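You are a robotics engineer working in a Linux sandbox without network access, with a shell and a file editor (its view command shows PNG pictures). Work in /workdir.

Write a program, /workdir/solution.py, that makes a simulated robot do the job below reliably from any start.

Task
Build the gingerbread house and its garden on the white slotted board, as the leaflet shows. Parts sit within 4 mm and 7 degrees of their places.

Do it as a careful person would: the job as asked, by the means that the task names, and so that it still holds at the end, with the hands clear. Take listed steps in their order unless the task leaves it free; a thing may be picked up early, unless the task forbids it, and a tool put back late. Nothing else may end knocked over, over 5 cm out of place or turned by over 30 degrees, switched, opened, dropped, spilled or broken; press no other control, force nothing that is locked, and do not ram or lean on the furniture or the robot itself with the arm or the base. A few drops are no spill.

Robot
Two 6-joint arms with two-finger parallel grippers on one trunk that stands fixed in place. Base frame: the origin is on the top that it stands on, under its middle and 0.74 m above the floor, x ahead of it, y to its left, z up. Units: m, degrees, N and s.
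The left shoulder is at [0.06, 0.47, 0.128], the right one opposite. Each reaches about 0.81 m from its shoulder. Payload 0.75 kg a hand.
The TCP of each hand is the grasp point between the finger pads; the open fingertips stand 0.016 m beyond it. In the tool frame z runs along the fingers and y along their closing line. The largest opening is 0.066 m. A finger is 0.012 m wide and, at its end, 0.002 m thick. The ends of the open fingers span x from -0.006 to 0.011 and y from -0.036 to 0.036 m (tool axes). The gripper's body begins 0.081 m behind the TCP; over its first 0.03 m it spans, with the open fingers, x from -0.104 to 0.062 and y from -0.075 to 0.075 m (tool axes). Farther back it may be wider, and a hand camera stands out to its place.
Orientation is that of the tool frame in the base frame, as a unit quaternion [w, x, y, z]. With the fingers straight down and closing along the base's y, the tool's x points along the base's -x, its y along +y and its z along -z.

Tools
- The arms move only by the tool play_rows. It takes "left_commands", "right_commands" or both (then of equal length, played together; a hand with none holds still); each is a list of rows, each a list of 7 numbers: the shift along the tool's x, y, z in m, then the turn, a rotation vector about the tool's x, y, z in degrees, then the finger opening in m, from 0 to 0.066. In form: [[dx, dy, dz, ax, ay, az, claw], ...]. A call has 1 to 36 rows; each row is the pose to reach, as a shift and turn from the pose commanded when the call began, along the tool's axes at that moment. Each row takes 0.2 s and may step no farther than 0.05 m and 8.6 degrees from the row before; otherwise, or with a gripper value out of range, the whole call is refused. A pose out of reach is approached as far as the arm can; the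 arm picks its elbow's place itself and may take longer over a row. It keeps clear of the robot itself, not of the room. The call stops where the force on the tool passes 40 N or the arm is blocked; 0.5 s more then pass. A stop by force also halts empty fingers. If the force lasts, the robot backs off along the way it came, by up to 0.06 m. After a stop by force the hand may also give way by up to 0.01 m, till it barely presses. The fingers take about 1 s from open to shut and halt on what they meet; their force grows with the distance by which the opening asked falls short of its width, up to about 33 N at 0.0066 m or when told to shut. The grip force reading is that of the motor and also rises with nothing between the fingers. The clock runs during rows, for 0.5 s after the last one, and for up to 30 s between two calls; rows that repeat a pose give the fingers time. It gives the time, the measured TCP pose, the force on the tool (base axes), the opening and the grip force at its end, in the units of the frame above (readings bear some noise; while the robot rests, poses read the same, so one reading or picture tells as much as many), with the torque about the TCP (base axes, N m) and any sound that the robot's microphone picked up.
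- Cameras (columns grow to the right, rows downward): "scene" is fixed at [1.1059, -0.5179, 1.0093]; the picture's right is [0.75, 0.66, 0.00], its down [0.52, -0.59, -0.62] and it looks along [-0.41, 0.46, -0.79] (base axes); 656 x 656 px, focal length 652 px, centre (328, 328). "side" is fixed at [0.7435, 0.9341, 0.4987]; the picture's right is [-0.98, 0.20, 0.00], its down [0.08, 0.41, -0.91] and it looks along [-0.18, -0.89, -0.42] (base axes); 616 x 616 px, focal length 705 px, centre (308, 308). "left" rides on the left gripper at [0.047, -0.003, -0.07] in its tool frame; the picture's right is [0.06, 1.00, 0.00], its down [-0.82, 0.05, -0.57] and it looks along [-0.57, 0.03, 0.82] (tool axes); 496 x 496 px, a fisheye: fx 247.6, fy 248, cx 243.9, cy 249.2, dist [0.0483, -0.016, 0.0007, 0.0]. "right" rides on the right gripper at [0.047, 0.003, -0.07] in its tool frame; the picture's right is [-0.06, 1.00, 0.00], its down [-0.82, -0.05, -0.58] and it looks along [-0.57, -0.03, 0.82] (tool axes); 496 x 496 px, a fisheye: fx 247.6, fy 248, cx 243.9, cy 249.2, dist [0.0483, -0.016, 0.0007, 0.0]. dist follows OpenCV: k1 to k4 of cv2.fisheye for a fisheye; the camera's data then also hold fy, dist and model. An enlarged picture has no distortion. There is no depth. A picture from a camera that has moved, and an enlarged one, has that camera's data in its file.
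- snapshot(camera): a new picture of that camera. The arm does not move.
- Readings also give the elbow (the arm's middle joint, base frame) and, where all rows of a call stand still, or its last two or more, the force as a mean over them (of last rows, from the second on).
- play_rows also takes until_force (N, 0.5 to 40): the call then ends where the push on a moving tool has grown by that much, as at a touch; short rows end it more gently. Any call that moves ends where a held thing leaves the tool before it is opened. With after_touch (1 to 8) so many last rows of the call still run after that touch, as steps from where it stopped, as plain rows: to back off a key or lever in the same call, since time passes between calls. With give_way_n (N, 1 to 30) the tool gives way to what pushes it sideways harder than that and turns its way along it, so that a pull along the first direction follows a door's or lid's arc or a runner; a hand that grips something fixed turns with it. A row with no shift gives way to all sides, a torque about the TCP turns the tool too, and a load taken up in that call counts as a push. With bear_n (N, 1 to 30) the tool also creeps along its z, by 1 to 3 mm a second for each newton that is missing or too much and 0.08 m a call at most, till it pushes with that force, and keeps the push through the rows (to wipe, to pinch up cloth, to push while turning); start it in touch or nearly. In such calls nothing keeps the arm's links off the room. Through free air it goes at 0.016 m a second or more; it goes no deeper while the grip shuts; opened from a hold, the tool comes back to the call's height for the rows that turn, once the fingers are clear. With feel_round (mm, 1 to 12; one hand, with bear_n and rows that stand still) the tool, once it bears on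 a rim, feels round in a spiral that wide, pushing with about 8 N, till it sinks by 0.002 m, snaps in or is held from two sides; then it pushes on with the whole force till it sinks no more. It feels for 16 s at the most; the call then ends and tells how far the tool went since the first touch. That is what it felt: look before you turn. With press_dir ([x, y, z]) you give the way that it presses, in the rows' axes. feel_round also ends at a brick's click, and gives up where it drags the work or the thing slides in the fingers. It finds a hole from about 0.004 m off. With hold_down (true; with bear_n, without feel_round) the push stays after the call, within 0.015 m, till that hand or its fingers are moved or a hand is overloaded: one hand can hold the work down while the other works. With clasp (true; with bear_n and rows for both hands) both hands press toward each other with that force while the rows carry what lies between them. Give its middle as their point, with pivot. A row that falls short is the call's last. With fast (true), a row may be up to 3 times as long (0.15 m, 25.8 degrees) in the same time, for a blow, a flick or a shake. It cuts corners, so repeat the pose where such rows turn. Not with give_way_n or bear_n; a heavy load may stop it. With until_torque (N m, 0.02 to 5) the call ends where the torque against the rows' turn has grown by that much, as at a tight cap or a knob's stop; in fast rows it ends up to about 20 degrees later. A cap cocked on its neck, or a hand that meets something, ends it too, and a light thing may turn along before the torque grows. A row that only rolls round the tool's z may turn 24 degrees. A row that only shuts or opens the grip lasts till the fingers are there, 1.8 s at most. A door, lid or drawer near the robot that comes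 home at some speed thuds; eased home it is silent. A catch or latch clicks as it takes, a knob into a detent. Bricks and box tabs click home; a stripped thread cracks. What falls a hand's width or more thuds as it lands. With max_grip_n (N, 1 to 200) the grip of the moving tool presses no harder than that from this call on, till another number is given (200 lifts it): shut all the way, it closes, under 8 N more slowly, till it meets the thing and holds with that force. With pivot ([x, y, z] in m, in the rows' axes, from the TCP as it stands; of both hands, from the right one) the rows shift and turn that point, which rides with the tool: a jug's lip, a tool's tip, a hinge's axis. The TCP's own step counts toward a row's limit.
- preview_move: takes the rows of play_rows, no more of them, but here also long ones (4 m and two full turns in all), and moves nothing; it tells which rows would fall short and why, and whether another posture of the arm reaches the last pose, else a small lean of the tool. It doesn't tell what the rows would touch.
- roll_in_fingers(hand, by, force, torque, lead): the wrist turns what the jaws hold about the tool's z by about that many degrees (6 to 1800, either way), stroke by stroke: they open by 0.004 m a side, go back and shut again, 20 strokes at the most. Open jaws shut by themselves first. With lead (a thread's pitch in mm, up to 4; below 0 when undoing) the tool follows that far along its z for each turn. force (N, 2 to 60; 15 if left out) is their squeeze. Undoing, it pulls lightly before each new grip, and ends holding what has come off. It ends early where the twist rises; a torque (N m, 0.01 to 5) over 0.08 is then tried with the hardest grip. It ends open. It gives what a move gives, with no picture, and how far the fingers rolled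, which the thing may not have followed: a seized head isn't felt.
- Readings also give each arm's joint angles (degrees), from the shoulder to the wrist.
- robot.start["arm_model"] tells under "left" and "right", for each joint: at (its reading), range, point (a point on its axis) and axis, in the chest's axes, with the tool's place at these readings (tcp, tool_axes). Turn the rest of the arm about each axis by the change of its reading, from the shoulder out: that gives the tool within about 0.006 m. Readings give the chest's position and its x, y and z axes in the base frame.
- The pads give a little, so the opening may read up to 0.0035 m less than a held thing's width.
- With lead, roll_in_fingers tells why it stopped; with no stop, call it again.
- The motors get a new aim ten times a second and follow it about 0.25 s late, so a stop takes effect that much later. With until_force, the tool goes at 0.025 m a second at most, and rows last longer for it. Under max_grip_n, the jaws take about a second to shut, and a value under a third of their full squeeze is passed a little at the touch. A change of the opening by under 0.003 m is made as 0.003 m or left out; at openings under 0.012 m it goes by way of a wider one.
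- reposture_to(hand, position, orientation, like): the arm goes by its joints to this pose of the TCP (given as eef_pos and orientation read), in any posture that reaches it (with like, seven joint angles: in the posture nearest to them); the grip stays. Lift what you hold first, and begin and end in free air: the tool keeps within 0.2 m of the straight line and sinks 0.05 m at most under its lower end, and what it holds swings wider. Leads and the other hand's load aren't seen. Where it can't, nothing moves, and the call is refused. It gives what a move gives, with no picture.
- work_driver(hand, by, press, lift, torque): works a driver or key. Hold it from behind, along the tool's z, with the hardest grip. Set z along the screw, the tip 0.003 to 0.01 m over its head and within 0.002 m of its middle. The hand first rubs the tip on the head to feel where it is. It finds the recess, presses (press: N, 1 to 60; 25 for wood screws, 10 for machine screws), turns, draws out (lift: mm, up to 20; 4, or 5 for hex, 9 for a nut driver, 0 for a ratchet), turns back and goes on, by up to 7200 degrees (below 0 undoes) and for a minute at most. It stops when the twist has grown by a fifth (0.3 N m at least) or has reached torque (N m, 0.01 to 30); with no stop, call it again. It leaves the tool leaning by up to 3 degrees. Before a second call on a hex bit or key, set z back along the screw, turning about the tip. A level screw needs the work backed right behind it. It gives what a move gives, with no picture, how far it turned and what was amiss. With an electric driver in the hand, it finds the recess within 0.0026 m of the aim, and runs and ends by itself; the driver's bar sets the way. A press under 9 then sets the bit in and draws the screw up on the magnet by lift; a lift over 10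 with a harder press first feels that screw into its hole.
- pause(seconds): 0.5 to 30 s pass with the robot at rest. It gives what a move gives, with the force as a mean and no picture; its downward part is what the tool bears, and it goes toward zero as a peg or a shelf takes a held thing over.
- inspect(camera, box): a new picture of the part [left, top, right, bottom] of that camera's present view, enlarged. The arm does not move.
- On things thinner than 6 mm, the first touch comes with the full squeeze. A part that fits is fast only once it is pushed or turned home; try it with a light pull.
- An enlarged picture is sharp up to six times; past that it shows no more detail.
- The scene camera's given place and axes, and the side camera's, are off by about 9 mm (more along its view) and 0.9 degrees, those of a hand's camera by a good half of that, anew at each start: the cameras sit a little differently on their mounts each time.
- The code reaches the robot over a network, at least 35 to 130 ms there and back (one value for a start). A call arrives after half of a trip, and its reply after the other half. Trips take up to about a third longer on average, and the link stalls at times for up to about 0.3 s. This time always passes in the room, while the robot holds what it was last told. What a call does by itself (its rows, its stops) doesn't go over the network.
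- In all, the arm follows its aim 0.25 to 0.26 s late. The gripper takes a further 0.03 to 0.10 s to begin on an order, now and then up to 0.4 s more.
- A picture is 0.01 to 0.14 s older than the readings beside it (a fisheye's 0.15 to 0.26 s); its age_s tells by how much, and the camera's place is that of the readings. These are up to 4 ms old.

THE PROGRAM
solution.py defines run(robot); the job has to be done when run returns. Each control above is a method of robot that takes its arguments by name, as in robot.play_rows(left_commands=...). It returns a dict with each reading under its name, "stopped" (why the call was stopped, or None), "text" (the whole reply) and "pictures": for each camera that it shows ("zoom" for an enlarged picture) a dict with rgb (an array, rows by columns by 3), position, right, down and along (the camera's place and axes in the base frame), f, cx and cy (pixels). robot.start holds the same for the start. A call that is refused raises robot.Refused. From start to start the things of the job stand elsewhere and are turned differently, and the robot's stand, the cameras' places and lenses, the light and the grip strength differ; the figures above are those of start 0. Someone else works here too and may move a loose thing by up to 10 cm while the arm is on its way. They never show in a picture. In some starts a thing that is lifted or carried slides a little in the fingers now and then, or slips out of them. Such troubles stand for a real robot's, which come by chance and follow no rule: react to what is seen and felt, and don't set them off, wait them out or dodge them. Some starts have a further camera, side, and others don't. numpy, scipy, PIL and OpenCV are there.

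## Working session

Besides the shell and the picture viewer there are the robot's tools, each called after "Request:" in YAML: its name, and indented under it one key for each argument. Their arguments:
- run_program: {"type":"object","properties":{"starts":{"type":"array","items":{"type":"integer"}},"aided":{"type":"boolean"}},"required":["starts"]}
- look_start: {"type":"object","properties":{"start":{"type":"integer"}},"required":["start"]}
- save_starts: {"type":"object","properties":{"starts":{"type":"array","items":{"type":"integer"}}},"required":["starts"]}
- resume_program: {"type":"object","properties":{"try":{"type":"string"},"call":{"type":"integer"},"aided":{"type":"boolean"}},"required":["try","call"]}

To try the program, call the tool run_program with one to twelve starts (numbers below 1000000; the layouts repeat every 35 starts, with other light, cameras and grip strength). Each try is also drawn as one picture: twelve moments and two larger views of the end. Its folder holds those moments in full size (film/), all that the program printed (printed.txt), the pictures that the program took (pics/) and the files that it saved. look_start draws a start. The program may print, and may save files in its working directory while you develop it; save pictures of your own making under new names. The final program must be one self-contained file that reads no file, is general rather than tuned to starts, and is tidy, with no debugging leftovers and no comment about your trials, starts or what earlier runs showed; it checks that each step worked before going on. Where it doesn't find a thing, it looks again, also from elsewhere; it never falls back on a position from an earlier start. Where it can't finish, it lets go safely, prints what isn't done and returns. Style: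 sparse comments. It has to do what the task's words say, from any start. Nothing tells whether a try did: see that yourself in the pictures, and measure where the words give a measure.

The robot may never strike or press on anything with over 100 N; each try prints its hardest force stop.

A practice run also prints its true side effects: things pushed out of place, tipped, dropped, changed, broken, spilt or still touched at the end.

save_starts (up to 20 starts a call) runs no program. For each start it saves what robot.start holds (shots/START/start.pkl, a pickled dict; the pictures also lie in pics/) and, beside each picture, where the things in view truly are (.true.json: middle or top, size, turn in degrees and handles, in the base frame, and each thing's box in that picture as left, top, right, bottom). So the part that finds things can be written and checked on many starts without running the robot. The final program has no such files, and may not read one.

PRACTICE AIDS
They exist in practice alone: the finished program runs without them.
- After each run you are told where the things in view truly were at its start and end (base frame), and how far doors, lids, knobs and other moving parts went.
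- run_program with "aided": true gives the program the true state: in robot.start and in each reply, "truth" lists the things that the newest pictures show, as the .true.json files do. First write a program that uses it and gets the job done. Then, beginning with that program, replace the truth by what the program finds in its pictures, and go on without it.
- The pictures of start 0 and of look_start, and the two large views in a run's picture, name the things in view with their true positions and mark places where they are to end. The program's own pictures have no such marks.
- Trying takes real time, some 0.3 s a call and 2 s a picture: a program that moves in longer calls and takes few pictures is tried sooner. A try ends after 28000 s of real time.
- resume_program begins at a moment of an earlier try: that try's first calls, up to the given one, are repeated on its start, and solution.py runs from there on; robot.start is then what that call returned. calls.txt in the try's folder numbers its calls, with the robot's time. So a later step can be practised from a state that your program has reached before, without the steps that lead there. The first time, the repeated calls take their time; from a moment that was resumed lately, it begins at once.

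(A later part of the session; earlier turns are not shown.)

```bash
cd /workdir && grep -v '#' runs/013_start26/log.txt | cut -c1-200 | tail -n +11
```

```text
  36    observe ['camera'] share 0.81 439 | tool 0.00/0 [ 2.9  8.  -5.6 -2.5  1.3 -1.7] | garden rack 0.40/12 [-1.  -0.8  0.   0.   0.   0. ] | board 0.75/138 [-0.7 -0.9  0.   0.   0.  -0. ]
  41    observe ['camera'] share 0.86 614 | tool 0.00/0 [ 1.9  1.6 -0.2 -0.3  2.1 -0.4]
  48  still
  48  
 [[-0.54  0.82 -1.72  0.08  0.18  0.04  0.08 -0.09  0.28]
 [-0.64  0.72 -1.72  0.08  0.15  0.09  0.08 -0.11  0.28]
 [-0.74  0.62 -1.62  0.08  0.12  0.12  0.08 -0.1   0.28]
 [-0.74  0.52 -1.62  0.07  0.1   0.14  0.08 -0.11  0.27]
 [-0.74  0.53 -1.42  0.07  0.1   0.11  0.09 -0.08  0.27]]
  48  std [0.08 0.12 0.11 0.   0.03 0.03 0.   0.01 0.01]
  56  plain
  56  
 [[ 0.24 -0.    1.21  0.09 -0.31  0.31 -0.3  -0.46  0.05]
 [ 0.35  0.61  3.92  0.05 -0.4  -0.07 -0.07 -0.12 -0.1 ]
 [ 0.45  0.61  3.92  0.04 -0.38 -0.09 -0.07 -0.12 -0.11]
 [ 0.05  0.22  3.44  0.01 -0.42  0.04  0.02 -0.13 -0.28]
 [ 0.64  0.92  5.41  0.07 -0.43 -0.29 -0.12  0.03 -0.2 ]
 [ 0.44  0.71  4.91  0.07 -0.47 -0.14 -0.13 -0.08 -0.19]
 [ 0.44  0.61  4.91  0.06 -0.48 -0.12 -0.13 -0.09 -0.19]]
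  56  std [0.17 0.29 1.29 0.02 0.05 0.17 0.09 0.14 0.1 ]
  65  compensated
  65  
 [[ 1.24 -1.07  3.71 -0.1  -0.4  -0.03 -0.24 -0.05 -0.2 ]
 [ 0.14 -0.88  3.23 -0.05 -0.5   0.2  -0.1  -0.14 -0.07]
 [ 0.25 -0.37  3.65 -0.08 -0.4  -0.04  0.09  0.04 -0.15]
 [ 0.44 -2.57  2.71 -0.12 -0.62  0.5  -0.39 -0.26  0.21]
 [-0.45 -1.28  2.45 -0.1  -0.58  0.46  0.05 -0.28  0.11]
 [ 0.94 -1.95  3.73 -0.16 -0.39 -0.09 -0.21  0.26 -0.05]
 [ 0.45 -0.77  4.04 -0.11 -0.51  0.07  0.02 -0.07 -0.17]]
  65  std [0.51 0.7  0.54 0.03 0.08 0.22 0.16 0.17 0.14]
  75  compensated+4 still
  75  
 [[ 0.94 -1.88  2.42 -0.15 -0.51  0.38 -0.23 -0.37 -0.34]
 [ 0.14 -1.69  2.04 -0.19 -0.7   0.77  0.06 -0.75 -0.31]
 [ 0.65 -1.67  2.63 -0.16 -0.49  0.31 -0.1  -0.25  0.08]
 [ 0.95 -1.17  3.04 -0.19 -0.46  0.17  0.03 -0.24 -0.24]
 [-0.15 -1.68  1.36 -0.21 -0.6   0.71  0.19 -0.6  -0.27]
 [-0.45 -2.07  2.55 -0.19 -0.7   0.63  0.1  -0.36 -0.35]
 [ 0.25 -0.97  3.25 -0.13 -0.47  0.13  0.08 -0.07 -0.08]]
  75  std [0.5  0.36 0.58 0.02 0.1  0.24 0.13 0.21 0.15]
  90  dither
  90  
 [[ 1.35 -1.07  4.32 -0.19 -0.49 -0.   -0.03 -0.12 -0.24]
 [ 0.55 -1.17  3.44 -0.16 -0.53  0.21  0.02 -0.2  -0.21]
 [ 0.85 -0.69  2.73 -0.15 -0.49  0.31  0.05 -0.49 -0.18]
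 [ 0.35 -1.48  2.44 -0.17 -0.56  0.45  0.02 -0.41 -0.19]
 [-0.76 -2.36  1.55 -0.09 -0.55  0.57 -0.16 -0.13 -0.05]
 [-1.16 -2.46  1.36 -0.09 -0.55  0.6  -0.09 -0.06 -0.08]
 [ 0.85 -0.08  4.83 -0.14 -0.53 -0.03  0.16 -0.17 -0.24]]
  90  std [0.85 0.8  1.22 0.04 0.03 0.24 0.1  0.15 0.07]
 100  all slide
 100  
 [[-1.05 -0.39 -0.43  0.01 -0.29  0.54  0.1  -0.42 -0.25]
 [-0.66 -0.87 -0.24 -0.04 -0.27  0.47  0.04 -0.31 -0.52]
 [-1.36 -0.68 -0.04  0.08 -0.31  0.49 -0.09 -0.22 -0.37]
 [-0.85 -0.1  -1.05  0.09 -0.21  0.56 -0.11 -0.52  0.02]
 [-1.66  0.4  -0.55  0.2  -0.28  0.57 -0.1  -0.46 -0.11]
 [-1.55  0.02 -0.83  0.14 -0.15  0.39 -0.04 -0.16 -0.21]
 [-1.16  0.   -0.75  0.16 -0.22  0.5  -0.19 -0.4  -0.13]]
 100  std [0.34 0.41 0.33 0.08 0.05 0.06 0.09 0.12 0.16]
 102    observe ['camera'] share 0.83 534 | tool 0.00/0 [-2.4 -4.8 -0.2  0.9 -0.1  0.2]
 105  pressed 20 [5.   5.82 6.55] [-5.0, -6.0, 21.1]
 107  dragged [-2.64 -0.81  6.71] [8.5, 15.6, 8.4]
 109  dragged [-14.33 -12.22   6.81] [7.1, 17.1, 9.0]
 114    observe ['camera', 'scene'] share 0.84 1458 | tool 0.00/0 [ 1.5  0.2 -0.5 -0.  -0.1 -0.1] | garden rack 0.58/177 [ 0.9  0.7 -0.   0.   0.  -0.1] | board 0.90/805 [ 2.1 12.3  0.   0.   0.  -0.9
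 114  moved [ -1.98 -12.3    0.  ] [ 2.1 12.3  0.   0.   0.  -0.9]
 116  STOPPED t: 160.4
left_eef_pos: [0.3177, 0.6535, 0.2476]
left_orientation: [0.065, -0.3, 0.951, 0.02]
left_wrist_force: [-0.3, -0.3, 0.3]
left_moment: [0.02, 0.0, -0.01]
left_grip_width: 0.0144
left_grasp_force: 0.1
left_joint angles: [-35.5, -13.2, 0.0, 100.9, 0.1, 84.5, -0.5]
left_elbow: [0.051, 0.464, 0.434]
right_eef_pos: [0.4704, -0.0382, 0.0387]
right_orientation: [0.221, -0.362, 0.901, 0.09]
right_wrist_force: [-2.8, -3.4, 0.6]
right_moment: [0.08, -0.04, -0.05]
right_grip_width: 0.0659
right_grasp_force: 0.0
right_joint angles: [46.9, 36.8, 0.0, 76.2, -1.9, 39.6, 4.3]
right_elbow: [0.2148, -0.304, 0.3331]
right joints allow a turn about the tool's z of: [170.0, -180.0]
chest position: [0.0001, 0.0001, 0.1279]
chest axes: [[1.0, 0.0001, 0.0], [-0.0001, 1.0, 0.0], [0.0, 0.0, 1.0]]
stops so far: 1, the hardest at 46 N
stopped in row 11 (right hand): the force on the tool passed its limit at 46 N (the readings are from after the stop); the commanded pose is now the measured one
 116  Traceback (most recent call last):
  File "solution.py", line 1244, in run
    arm.follow(arm.timed([arm.aim, arm.joints(shift(z=-press) @ T)], 8), free=False)
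    ~~~~~~~~~~^^^^^^^^^^^^^^^^^^^^^^^^^^^^^^^^^^^^^^^^^^^^^^^^^^^^^^^^^^^^^^^^^^^^^^
  File "solution.py", line 920, in follow
    self.send(self.base @ chain(np.array(commands))[3], openings)
    ~~~~~~~~~^^^^^^^^^^^^^^^^^^^^^^^^^^^^^^^^^^^^^^^^^^^^^^^^^^^^
  File "solution.py", line 907, in send
    raise Interrupted(self.reply['stopped'])
<run_path>.Interrupted: stopped in row 11 (right hand): the force on the tool passed its limit at 46 N (the readings are from after the stop); the commanded pose is now the measured one
```

```bash
cd /workdir && ls && wc -l src/*
```

```text
all.py
armdata.pkl
build.py
colours.npy
dev.py
e1.py
e2.py
e3.py
e4.py
feas.py
fric.pkl
geo1
geo2
geo3
handeye.pkl
lib0.py
log.txt
mock.py
mont.py
pics
rect.py
rect2.py
rect3.py
runs
shots
show.py
solution.py
src
start0
t1.py
t10.py
t11.py
t12.py
t13.py
t2.py
t3.py
t4.py
t5.py
t6.py
t7.py
t8.py
t9.py
top.py
truth.py
v
world0.pkl
world10.pkl
world3.pkl
world7.pkl
x1.py
  319 src/a_geom.py
  296 src/b_vision.py
  134 src/c_find.py
  231 src/d_arm.py
   60 src/e_plan.py
  133 src/f_world.py
   39 src/z_debug.txt
 1212 total
```

```bash
cd /workdir && cat src/a_geom.py
```

```text
"""Builds the gingerbread house and its garden. Lengths are in mm, angles in radians."""
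import itertools

import cv2
import numpy as np
from scipy.spatial import ConvexHull
from scipy.spatial.transform import Rotation

cv2.setNumThreads(1)
norm = np.linalg.norm
rad = np.radians
DEG = np.pi / 180
UP = np.array([0., 0, 1])


# ---------------------------------------------------------------- poses

def turn(axis, angle):
    i, j = ((1, 2), (2, 0), (0, 1))[axis]
    T = np.zeros(np.shape(angle) + (4, 4))
    T[..., axis, axis] = T[..., 3, 3] = 1
    T[..., i, i] = T[..., j, j] = np.cos(angle)
    T[..., j, i] = np.sin(angle)
    T[..., i, j] = -T[..., j, i]
    return T


def shift(x=0., y=0., z=0.):
    T = np.eye(4)
    T[:3, 3] = x, y, z
    return T


def at(x, y, z=0., yaw=0.):
    return shift(x, y, z) @ turn(2, rad(yaw))


def inv(T):
    I = np.zeros_like(T)
    I[..., :3, :3] = np.swapaxes(T[..., :3, :3], -1, -2)
    I[..., :3, 3:] = -I[..., :3, :3] @ T[..., :3, 3:]
    I[..., 3, 3] = 1
    return I


def apply(T, points):
    return np.asarray(points) @ np.swapaxes(T[..., :3, :3], -1, -2) + (T[:3, 3] if T.ndim == 2 else T[..., None, :3, 3])


def from_twist(v):
    T = shift(*v[:3])
    T[:3, :3] = Rotation.from_rotvec(v[3:]).as_matrix()
    return T


def to_twist(T):
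    return np.r_[T[:3, 3], Rotation.from_matrix(T[:3, :3]).as_rotvec()]


def about(point, T):
    return shift(*point) @ T @ shift(*-np.asarray(point, float))


def blend(A, B, k):
    return A @ from_twist(k * to_twist(inv(A) @ B))


def apart(A, B):
    v = to_twist(inv(A) @ B)
    return norm(v[:3]), norm(v[3:])


def unit(v):
    return v / np.maximum(norm(v, axis=-1, keepdims=True), 1e-12)


def wrap(a):
    return (a + np.pi) % (2 * np.pi) - np.pi


def spread(*sigma):
    """The covariance of a pose from its six deviations in mm and degrees."""
    return np.diag(np.square(np.multiply(sigma, [1, 1, 1, DEG, DEG, DEG])))


def yaw_of(T):
    return np.arctan2(T[1, 0], T[0, 0])


# ---------------------------------------------------------------- shapes

COLOURS = ['teal', 'white', 'ginger', 'green', 'red', 'pink', 'blue', 'dark', 'wood']
TEAL, WHITE, GINGER, GREEN, RED, PINK, BLUE, DARK, WOOD = range(9)


class Shape:
    """A union of convex pieces, each given as (corner points, colour), with samples along its edges."""

    def __init__(self, pieces, rims=(), ball=None, step=1.5, bevel=1., grain=4.):
        self.ball, self.bevel = ball, bevel
        self.pieces = [(np.array(p, float), ball[2] if c is None else c) for p, c in pieces]
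        planes, edges = [], []
        for points, colour in pieces:
            faces, lines = self.facets(np.array(points, float))
            planes.append(faces)
            edges += [(*line, colour, False) for line in lines if colour is not None]
        for outline, z, colour in rims:
            for a, b in zip(outline, np.roll(outline, -1, 0)):
                edges.append((np.r_[a, z], np.r_[b, z], UP, unit(np.r_[a[1] - b[1], b[0] - a[0], 0]), colour, True))
        self.planes = np.vstack(planes).astype(np.float32)
        self.first = np.cumsum([0] + [len(p) for p in planes[:-1]])
        self.corners = np.vstack([p for p, _ in pieces]).astype(float)
        self.low, self.high = self.corners.min(0), self.corners.max(0)
        self.centre = (self.low + self.high) / 2
        self.radius = norm(self.corners - self.centre, axis=1).max()
        rows = []
        for a, b, n1, n2, colour, rim in edges:
            n = max(1, round(norm(b - a) / step))
            line = np.r_[unit(b - a), n1, n2, colour, rim, norm(b - a) / n]
            rows.append(np.c_[a + np.outer((np.arange(n) + .5) / n, b - a), np.tile(line, (n, 1))])
        rows = np.vstack(rows)
        p, n1, n2 = rows[:, :3], rows[:, 6:9], rows[:, 9:12]
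        buried = np.min([self.distance(p + .3 * unit(d)) for d in (n1 + n2, n1 - n2, n2 - n1)], 0) < 0
        self.edges = rows[~buried | (rows[:, 13] > 0)]
        cloud = np.vstack([self.corners, self.edges[self.edges[:, 13] == 0, :3]])
        self.cloud = cloud[np.unique(np.floor(cloud / grain + .31), axis=0, return_index=True)[1]]

    @staticmethod
    def facets(points):
        hull = ConvexHull(points)
        eq = hull.equations
        lines = []
        for i, neighbours in enumerate(hull.neighbors):
            for k, j in enumerate(neighbours):
                if i < j and eq[i, :3] @ eq[j, :3] < .9995:
                    a, b = points[np.delete(hull.simplices[i], k)]
                    lines.append((a, b, eq[i, :3], eq[j, :3]))
        return eq[np.unique(eq.round(3) + 0., axis=0, return_index=True)[1]], lines

    def skin(self, count):
        """Samples of the surface: point, normal, colour and area."""
        rows = []
        for points, colour in self.pieces:
            hull = ConvexHull(points)
            for t, eq in zip(points[hull.simplices], hull.equations):
                rows.append(np.r_[t.ravel(), eq[:3], colour, norm(np.cross(t[1] - t[0], t[2] - t[0])) / 2])
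        rows, i = np.array(rows), np.arange(count) + .5
        area = np.cumsum(rows[:, 13])
        rows = rows[np.searchsorted(area, i / count * area[-1])]
        a, b = i * .754878 % 1, i * .56984 % 1
        weights = np.c_[np.minimum(a, b), np.abs(a - b), 1 - np.maximum(a, b)]
        p = np.einsum('nk,nki->ni', weights, rows[:, :9].reshape(-1, 3, 3))
        return np.c_[p, rows[:, 9:13], np.full(count, area[-1] / count)][self.distance(p + .3 * rows[:, 9:12]) > 0]

    def heights(self, points):
        return points.astype(np.float32) @ self.planes[:, :3].T + self.planes[:, 3]

    def distance(self, points):
        return np.maximum.reduceat(self.heights(points), self.first, axis=-1).min(-1)

    def entry(self, points, eye, margin=0.):
        """For each piece, how far along the way from each point to the eye it is left (-1 if missed)."""
        b = self.heights(points) - margin
        slope = self.heights(eye) - margin - b
        t = -b / np.where(np.abs(slope) < 1e-6, 1e-6, slope)
        enter = np.maximum.reduceat(np.where(slope <= -1e-6, t, 0), self.first, axis=1)
        leave = np.minimum.reduceat(np.where(slope > -1e-6, t, 1), self.first, axis=1)
        return np.where(np.maximum(enter, 0) < np.minimum(leave, 1), leave, -1)


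def box(x, y, z):
    return list(itertools.product(*[(-v, v) if np.isscalar(v) else v for v in (x, y, z)]))


def arc(radius, z, first=-90, last=90):
    return [(radius * np.cos(a), z + radius * np.sin(a)) for a in rad(np.arange(first, last + 1, 15))]


def rod(radius, z0, z1):
    return [(x, y, z) for x, y in arc(radius, 0, 0, 345) for z in (z0, z1)]


def plate(colour, whole, paired=()):
    """An 8 mm biscuit from half outlines (x, z) that span its middle or stand on both sides of it."""
    pieces = [[(s * x, y, z) for x, z in half for s in (-1, 1) for y in (-4, 4)] for half in whole]
    pieces += [[(s * x, y, z) for x, z in half for y in (-4, 4)] for half in paired for s in (-1, 1)]
    return Shape([(p, colour) for p in pieces])


def lollipop(colour):
    ring = [(np.cos(a), np.sin(a)) for a in rad(np.arange(0, 360, 45))]
    ball = [(BALL * np.cos(e) * x, BALL * np.cos(e) * y, STICK + BALL * np.sin(e))
            for e in rad([-68, -23, 23, 68]) for x, y in ring]
    return Shape([(rod(1.7, 0, 1) + rod(2.75, 2, STICK), WHITE), (ball, None)], ball=(np.array([0, 0, STICK]), BALL, colour))


def slotted(size, colour, seats, extra=()):
    rims = []
    for kind, T in seats:
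        half = TAB.get(kind, 0) + .3
        if kind in TAB:
            rims.append((apply(T, [(-half, -4.3, 0), (half, -4.3, 0), (half, 4.3, 0), (-half, 4.3, 0)])[:, :2],
                         size[2], colour))
        elif not extra:
            rims.append((T[:2, 3] + np.array(arc(2.8, 0, 0, 345))[::2], size[2], colour))
    return Shape([(box(size[0] / 2, size[1] / 2, (5.5, size[2])), colour), *extra], rims, step=2., bevel=0., grain=8.)


BALL, STICK = 10.9, 51.
LOLLIPOPS = {'blue lollipop': BLUE, 'red lollipop': RED, 'green lollipop': GREEN}
TAB = {'wall': 30, 'gable': 45, 'door': 14, 'ridge': 59, 'notched tree': 15, 'pointed tree': 15,
       'snowman': 13, 'man': 13, 'fence': 25}
BOARD_TOP, RACK_TOP, FLOOR = 20., 14., 6.
HOUSE = at(-20, 35, FLOOR, 90)
ROOF = turn(0, rad(40)) @ shift(0, 31.5, 0)

# The leaflet's steps in order: each part and its place on the board.
STEPS = [
    ('wall', at(-59, 35, FLOOR, 90)), ('wall', at(19, 35, FLOOR, 90)),
    ('gable', at(-20, 80, FLOOR)), ('gable', at(-20, -10, FLOOR)),
    ('door', at(-20, -22.7, FLOOR)),
    ('roof', HOUSE @ shift(0, -55, 66.5) @ ROOF), ('roof', HOUSE @ at(0, 55, 66.5, 180) @ ROOF),
    ('ridge', HOUSE @ shift(z=88)), ('chimney', HOUSE @ shift(z=117)),
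    ('notched tree', at(95, 55, FLOOR)), ('pointed tree', at(95, 55, BOARD_TOP, 90)),
    ('snowman', at(106, -22, FLOOR)), ('man', at(52, -32, FLOOR)),
    ('blue lollipop', at(-115, 50, FLOOR)), ('red lollipop', at(-52, -52, FLOOR)),
    ('green lollipop', at(10, -52, FLOOR)),
    ('fence', at(-123, -45, FLOOR, 90)), ('fence', at(-90, -84, FLOOR)),
    ('fence', at(35, -84, FLOOR)), ('fence', at(98, -84, FLOOR))]
BOARD_SEATS = [(k, T) for k, T in STEPS if T[2, 3] == FLOOR]
RACK_SEATS = {
    'house rack': [(k, at(x, y, 5, 90)) for k, x, y in (
        ('wall', -40, -88), ('wall', -100, 88), ('gable', -40, 55), ('gable', -100, -55),
        ('door', 18, -112), ('ridge', 18, 65))],
    'garden rack': [(k, at(x, y, 5, 90)) for k, x, y in (
        ('notched tree', -80, -55), ('pointed tree', -80, 55), ('fence', 28, -82), ('man', 28, 0),
        ('snowman', 28, 80), ('fence', 82, -82), ('fence', 82, 0), ('fence', 82, 82),
        ('green lollipop', -26, -75), ('blue lollipop', -26, 0), ('red lollipop', -26, 75))]}

SHAPES = {
    'board': slotted((270, 200, BOARD_TOP), WHITE, BOARD_SEATS),
    'house rack': slotted((270, 280, RACK_TOP), TEAL, RACK_SEATS['house rack']),
    'garden rack': slotted((220, 240, RACK_TOP), TEAL, RACK_SEATS['garden rack'],
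                           [(box((-34, -18), (y - 8, y + 8), (10, 22)), TEAL) for y in (-75, 0, 75)]),
    'leaflet': Shape([([(x, y, z) for y in (-209, 209) for x, z in ((0, 0), (-150, 262), (-160, 0))], WHITE)],
                     step=3., bevel=0., grain=12.),
    'wall': plate(GINGER, [[(30, 0), (30, 20)], [(40, 14.3), (40, 72)]]),
    'gable': plate(GINGER, [[(45, 0), (45, 60)], [(45, 50.3), (57.3, 59.7), (55, 66.5), (22.2, 94)]],
                   [[(4.5, 90), (4.5, 100), (7.5, 103), (11.5, 103), (27, 90)],
                    [(57.3, 59.7), (64.5, 68.8), (60.7, 72), (51.5, 63.1)]]),
    'door': plate(DARK, [[(14, 0)] + arc(14, 44, 0)]),
    'ridge': plate(GINGER, [[(59, 6.3), (59, 38)], [(38, 0), (40, 2), (40, 10)]],
                   [[(52, 0), (50, 2), (50, 10), (59, 10), (59, 0)],
                    [(12.5, 30), (12.5, 40), (14.5, 42), (59, 42), (59, 30)]]),
    'notched tree': plate(GREEN, [[(15, 0), (15, 30)], [(30.5, 22), (17.3, 48.3)]],
                          [[(4.5, 44), (25.5, 44), (14, 65.7), (4.5, 65.7)],
                           [(4.5, 60), (18.5, 65.7), (8.5, 83.5), (6.5, 83.5), (4.5, 81.5)]]),
    'pointed tree': plate(GREEN, [[(23.1, 35.3), (14.3, 52.5)], [(18.5, 52.5), (0, 82)]],
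                          [[(6.5, 0), (4.5, 2), (4.5, 12), (15, 12), (15, 0)],
                           [(4.5, 8.5), (31, 8.5), (17.1, 35.3), (4.5, 35.3)],
                           [(4.5, 30.7), (25.5, 30.7), (20.7, 40), (4.5, 40)]]),
    'snowman': plate(WHITE, [[(13, 0), (13, 20)], arc(17, 29), arc(11, 53)]),
    'man': plate(GINGER, [[(13, 0), (13, 17), (8, 31)], [(8, 25), (8, 50)], [(8, 37.5), (19, 40), (21, 44), (19.5, 48), (8, 48.5)], arc(9.2, 57)]),
    'fence': plate(GINGER, [[(25, 0), (25, 36.5)]],
                   [[(x - 6.25, 36.5), (x, 43), (x + 6.25, 36.5), (x, 30)] for x in (6.25, 18.75)]),
    'roof': Shape([(box(59, 31.5, (0, 6)), GINGER), (rod(11, 4, 23.4), PINK)]),
    'chimney': Shape([(box(11, 11, (9, 28)), RED), (box(11, (4.5, 11), (0, 12)), RED),
                      (box(11, (-11, -4.5), (0, 12)), RED), (box(12, 12, (28, 33)), WHITE)]),
    **{kind: lollipop(colour) for kind, colour in LOLLIPOPS.items()}}


def section(x0, x1, y0, y1, z):
    return box((x0, x1), (y0, y1), (z,))


# The gripper in its tool frame; the finger is the one on the +y side, shut.
KNUCKLE = section(-16.8, 17.3, 4.5, 20.6, -28)
FINGER_TIP = section(-1.2, 8.5, .1, 1.8, 15.5) + KNUCKLE
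FINGER_ROOT = KNUCKLE + section(-21, 29, 6.2, 26, -44) + section(-24, 29, 7.7, 26, -58) + section(-16, 24, 8, 26, -78)
FINGERS = [Shape([(np.array(p) * [1, side, 1], DARK) for p in (FINGER_TIP, FINGER_ROOT)], bevel=0.) for side in (1, -1)]
PALM = [Shape([(box(*size), DARK)], step=8., grain=8.) for size in (
    ((46, 66), 8, (-88, -66)), ((-14, 26), 75, (-105, -73)), ((-28, 37), 27, (-215, -88)),
    ((-104, -50), 24, (-140, -92)), ((-50, -28), 15, (-135, -110)))]
LINKS = [Shape([(box(*size), DARK)], step=15., grain=15.) for size in (((-80, 25), 40, (0, 330)), (28, 35, (-20, 310)))]
PAD = np.array([3.7, 0, 12])


class Body:
    """A thing, a tool or a camera, posed in the frame of its parent."""

    def __init__(self, kind, T, parent=None, shape=None):
        self.kind, self.parent, self.shape = kind, parent, shape or SHAPES.get(kind)
        self.pivot = np.zeros(3) if self.shape is None else self.shape.centre
        self.T, self.cov = T, np.zeros((6, 6))

    @property
    def T(self):
        return self.rel if self.parent is None else self.parent.T @ self.rel

    @T.setter
    def T(self, T):
        self.rel = T if self.parent is None else inv(self.parent.T) @ T

    @property
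    def centre(self):
        return apply(self.T, self.shape.centre)

    def attach(self, parent):
        T, self.parent = self.T, parent
        self.T = T

    def doubt(self, *sigma):
        self.cov = self.cov + spread(*sigma)

    def line(self):
        return [self] + ([] if self.parent is None else self.parent.line())

    def distance(self, points):
        return self.shape.distance(apply(inv(self.T), points))
```

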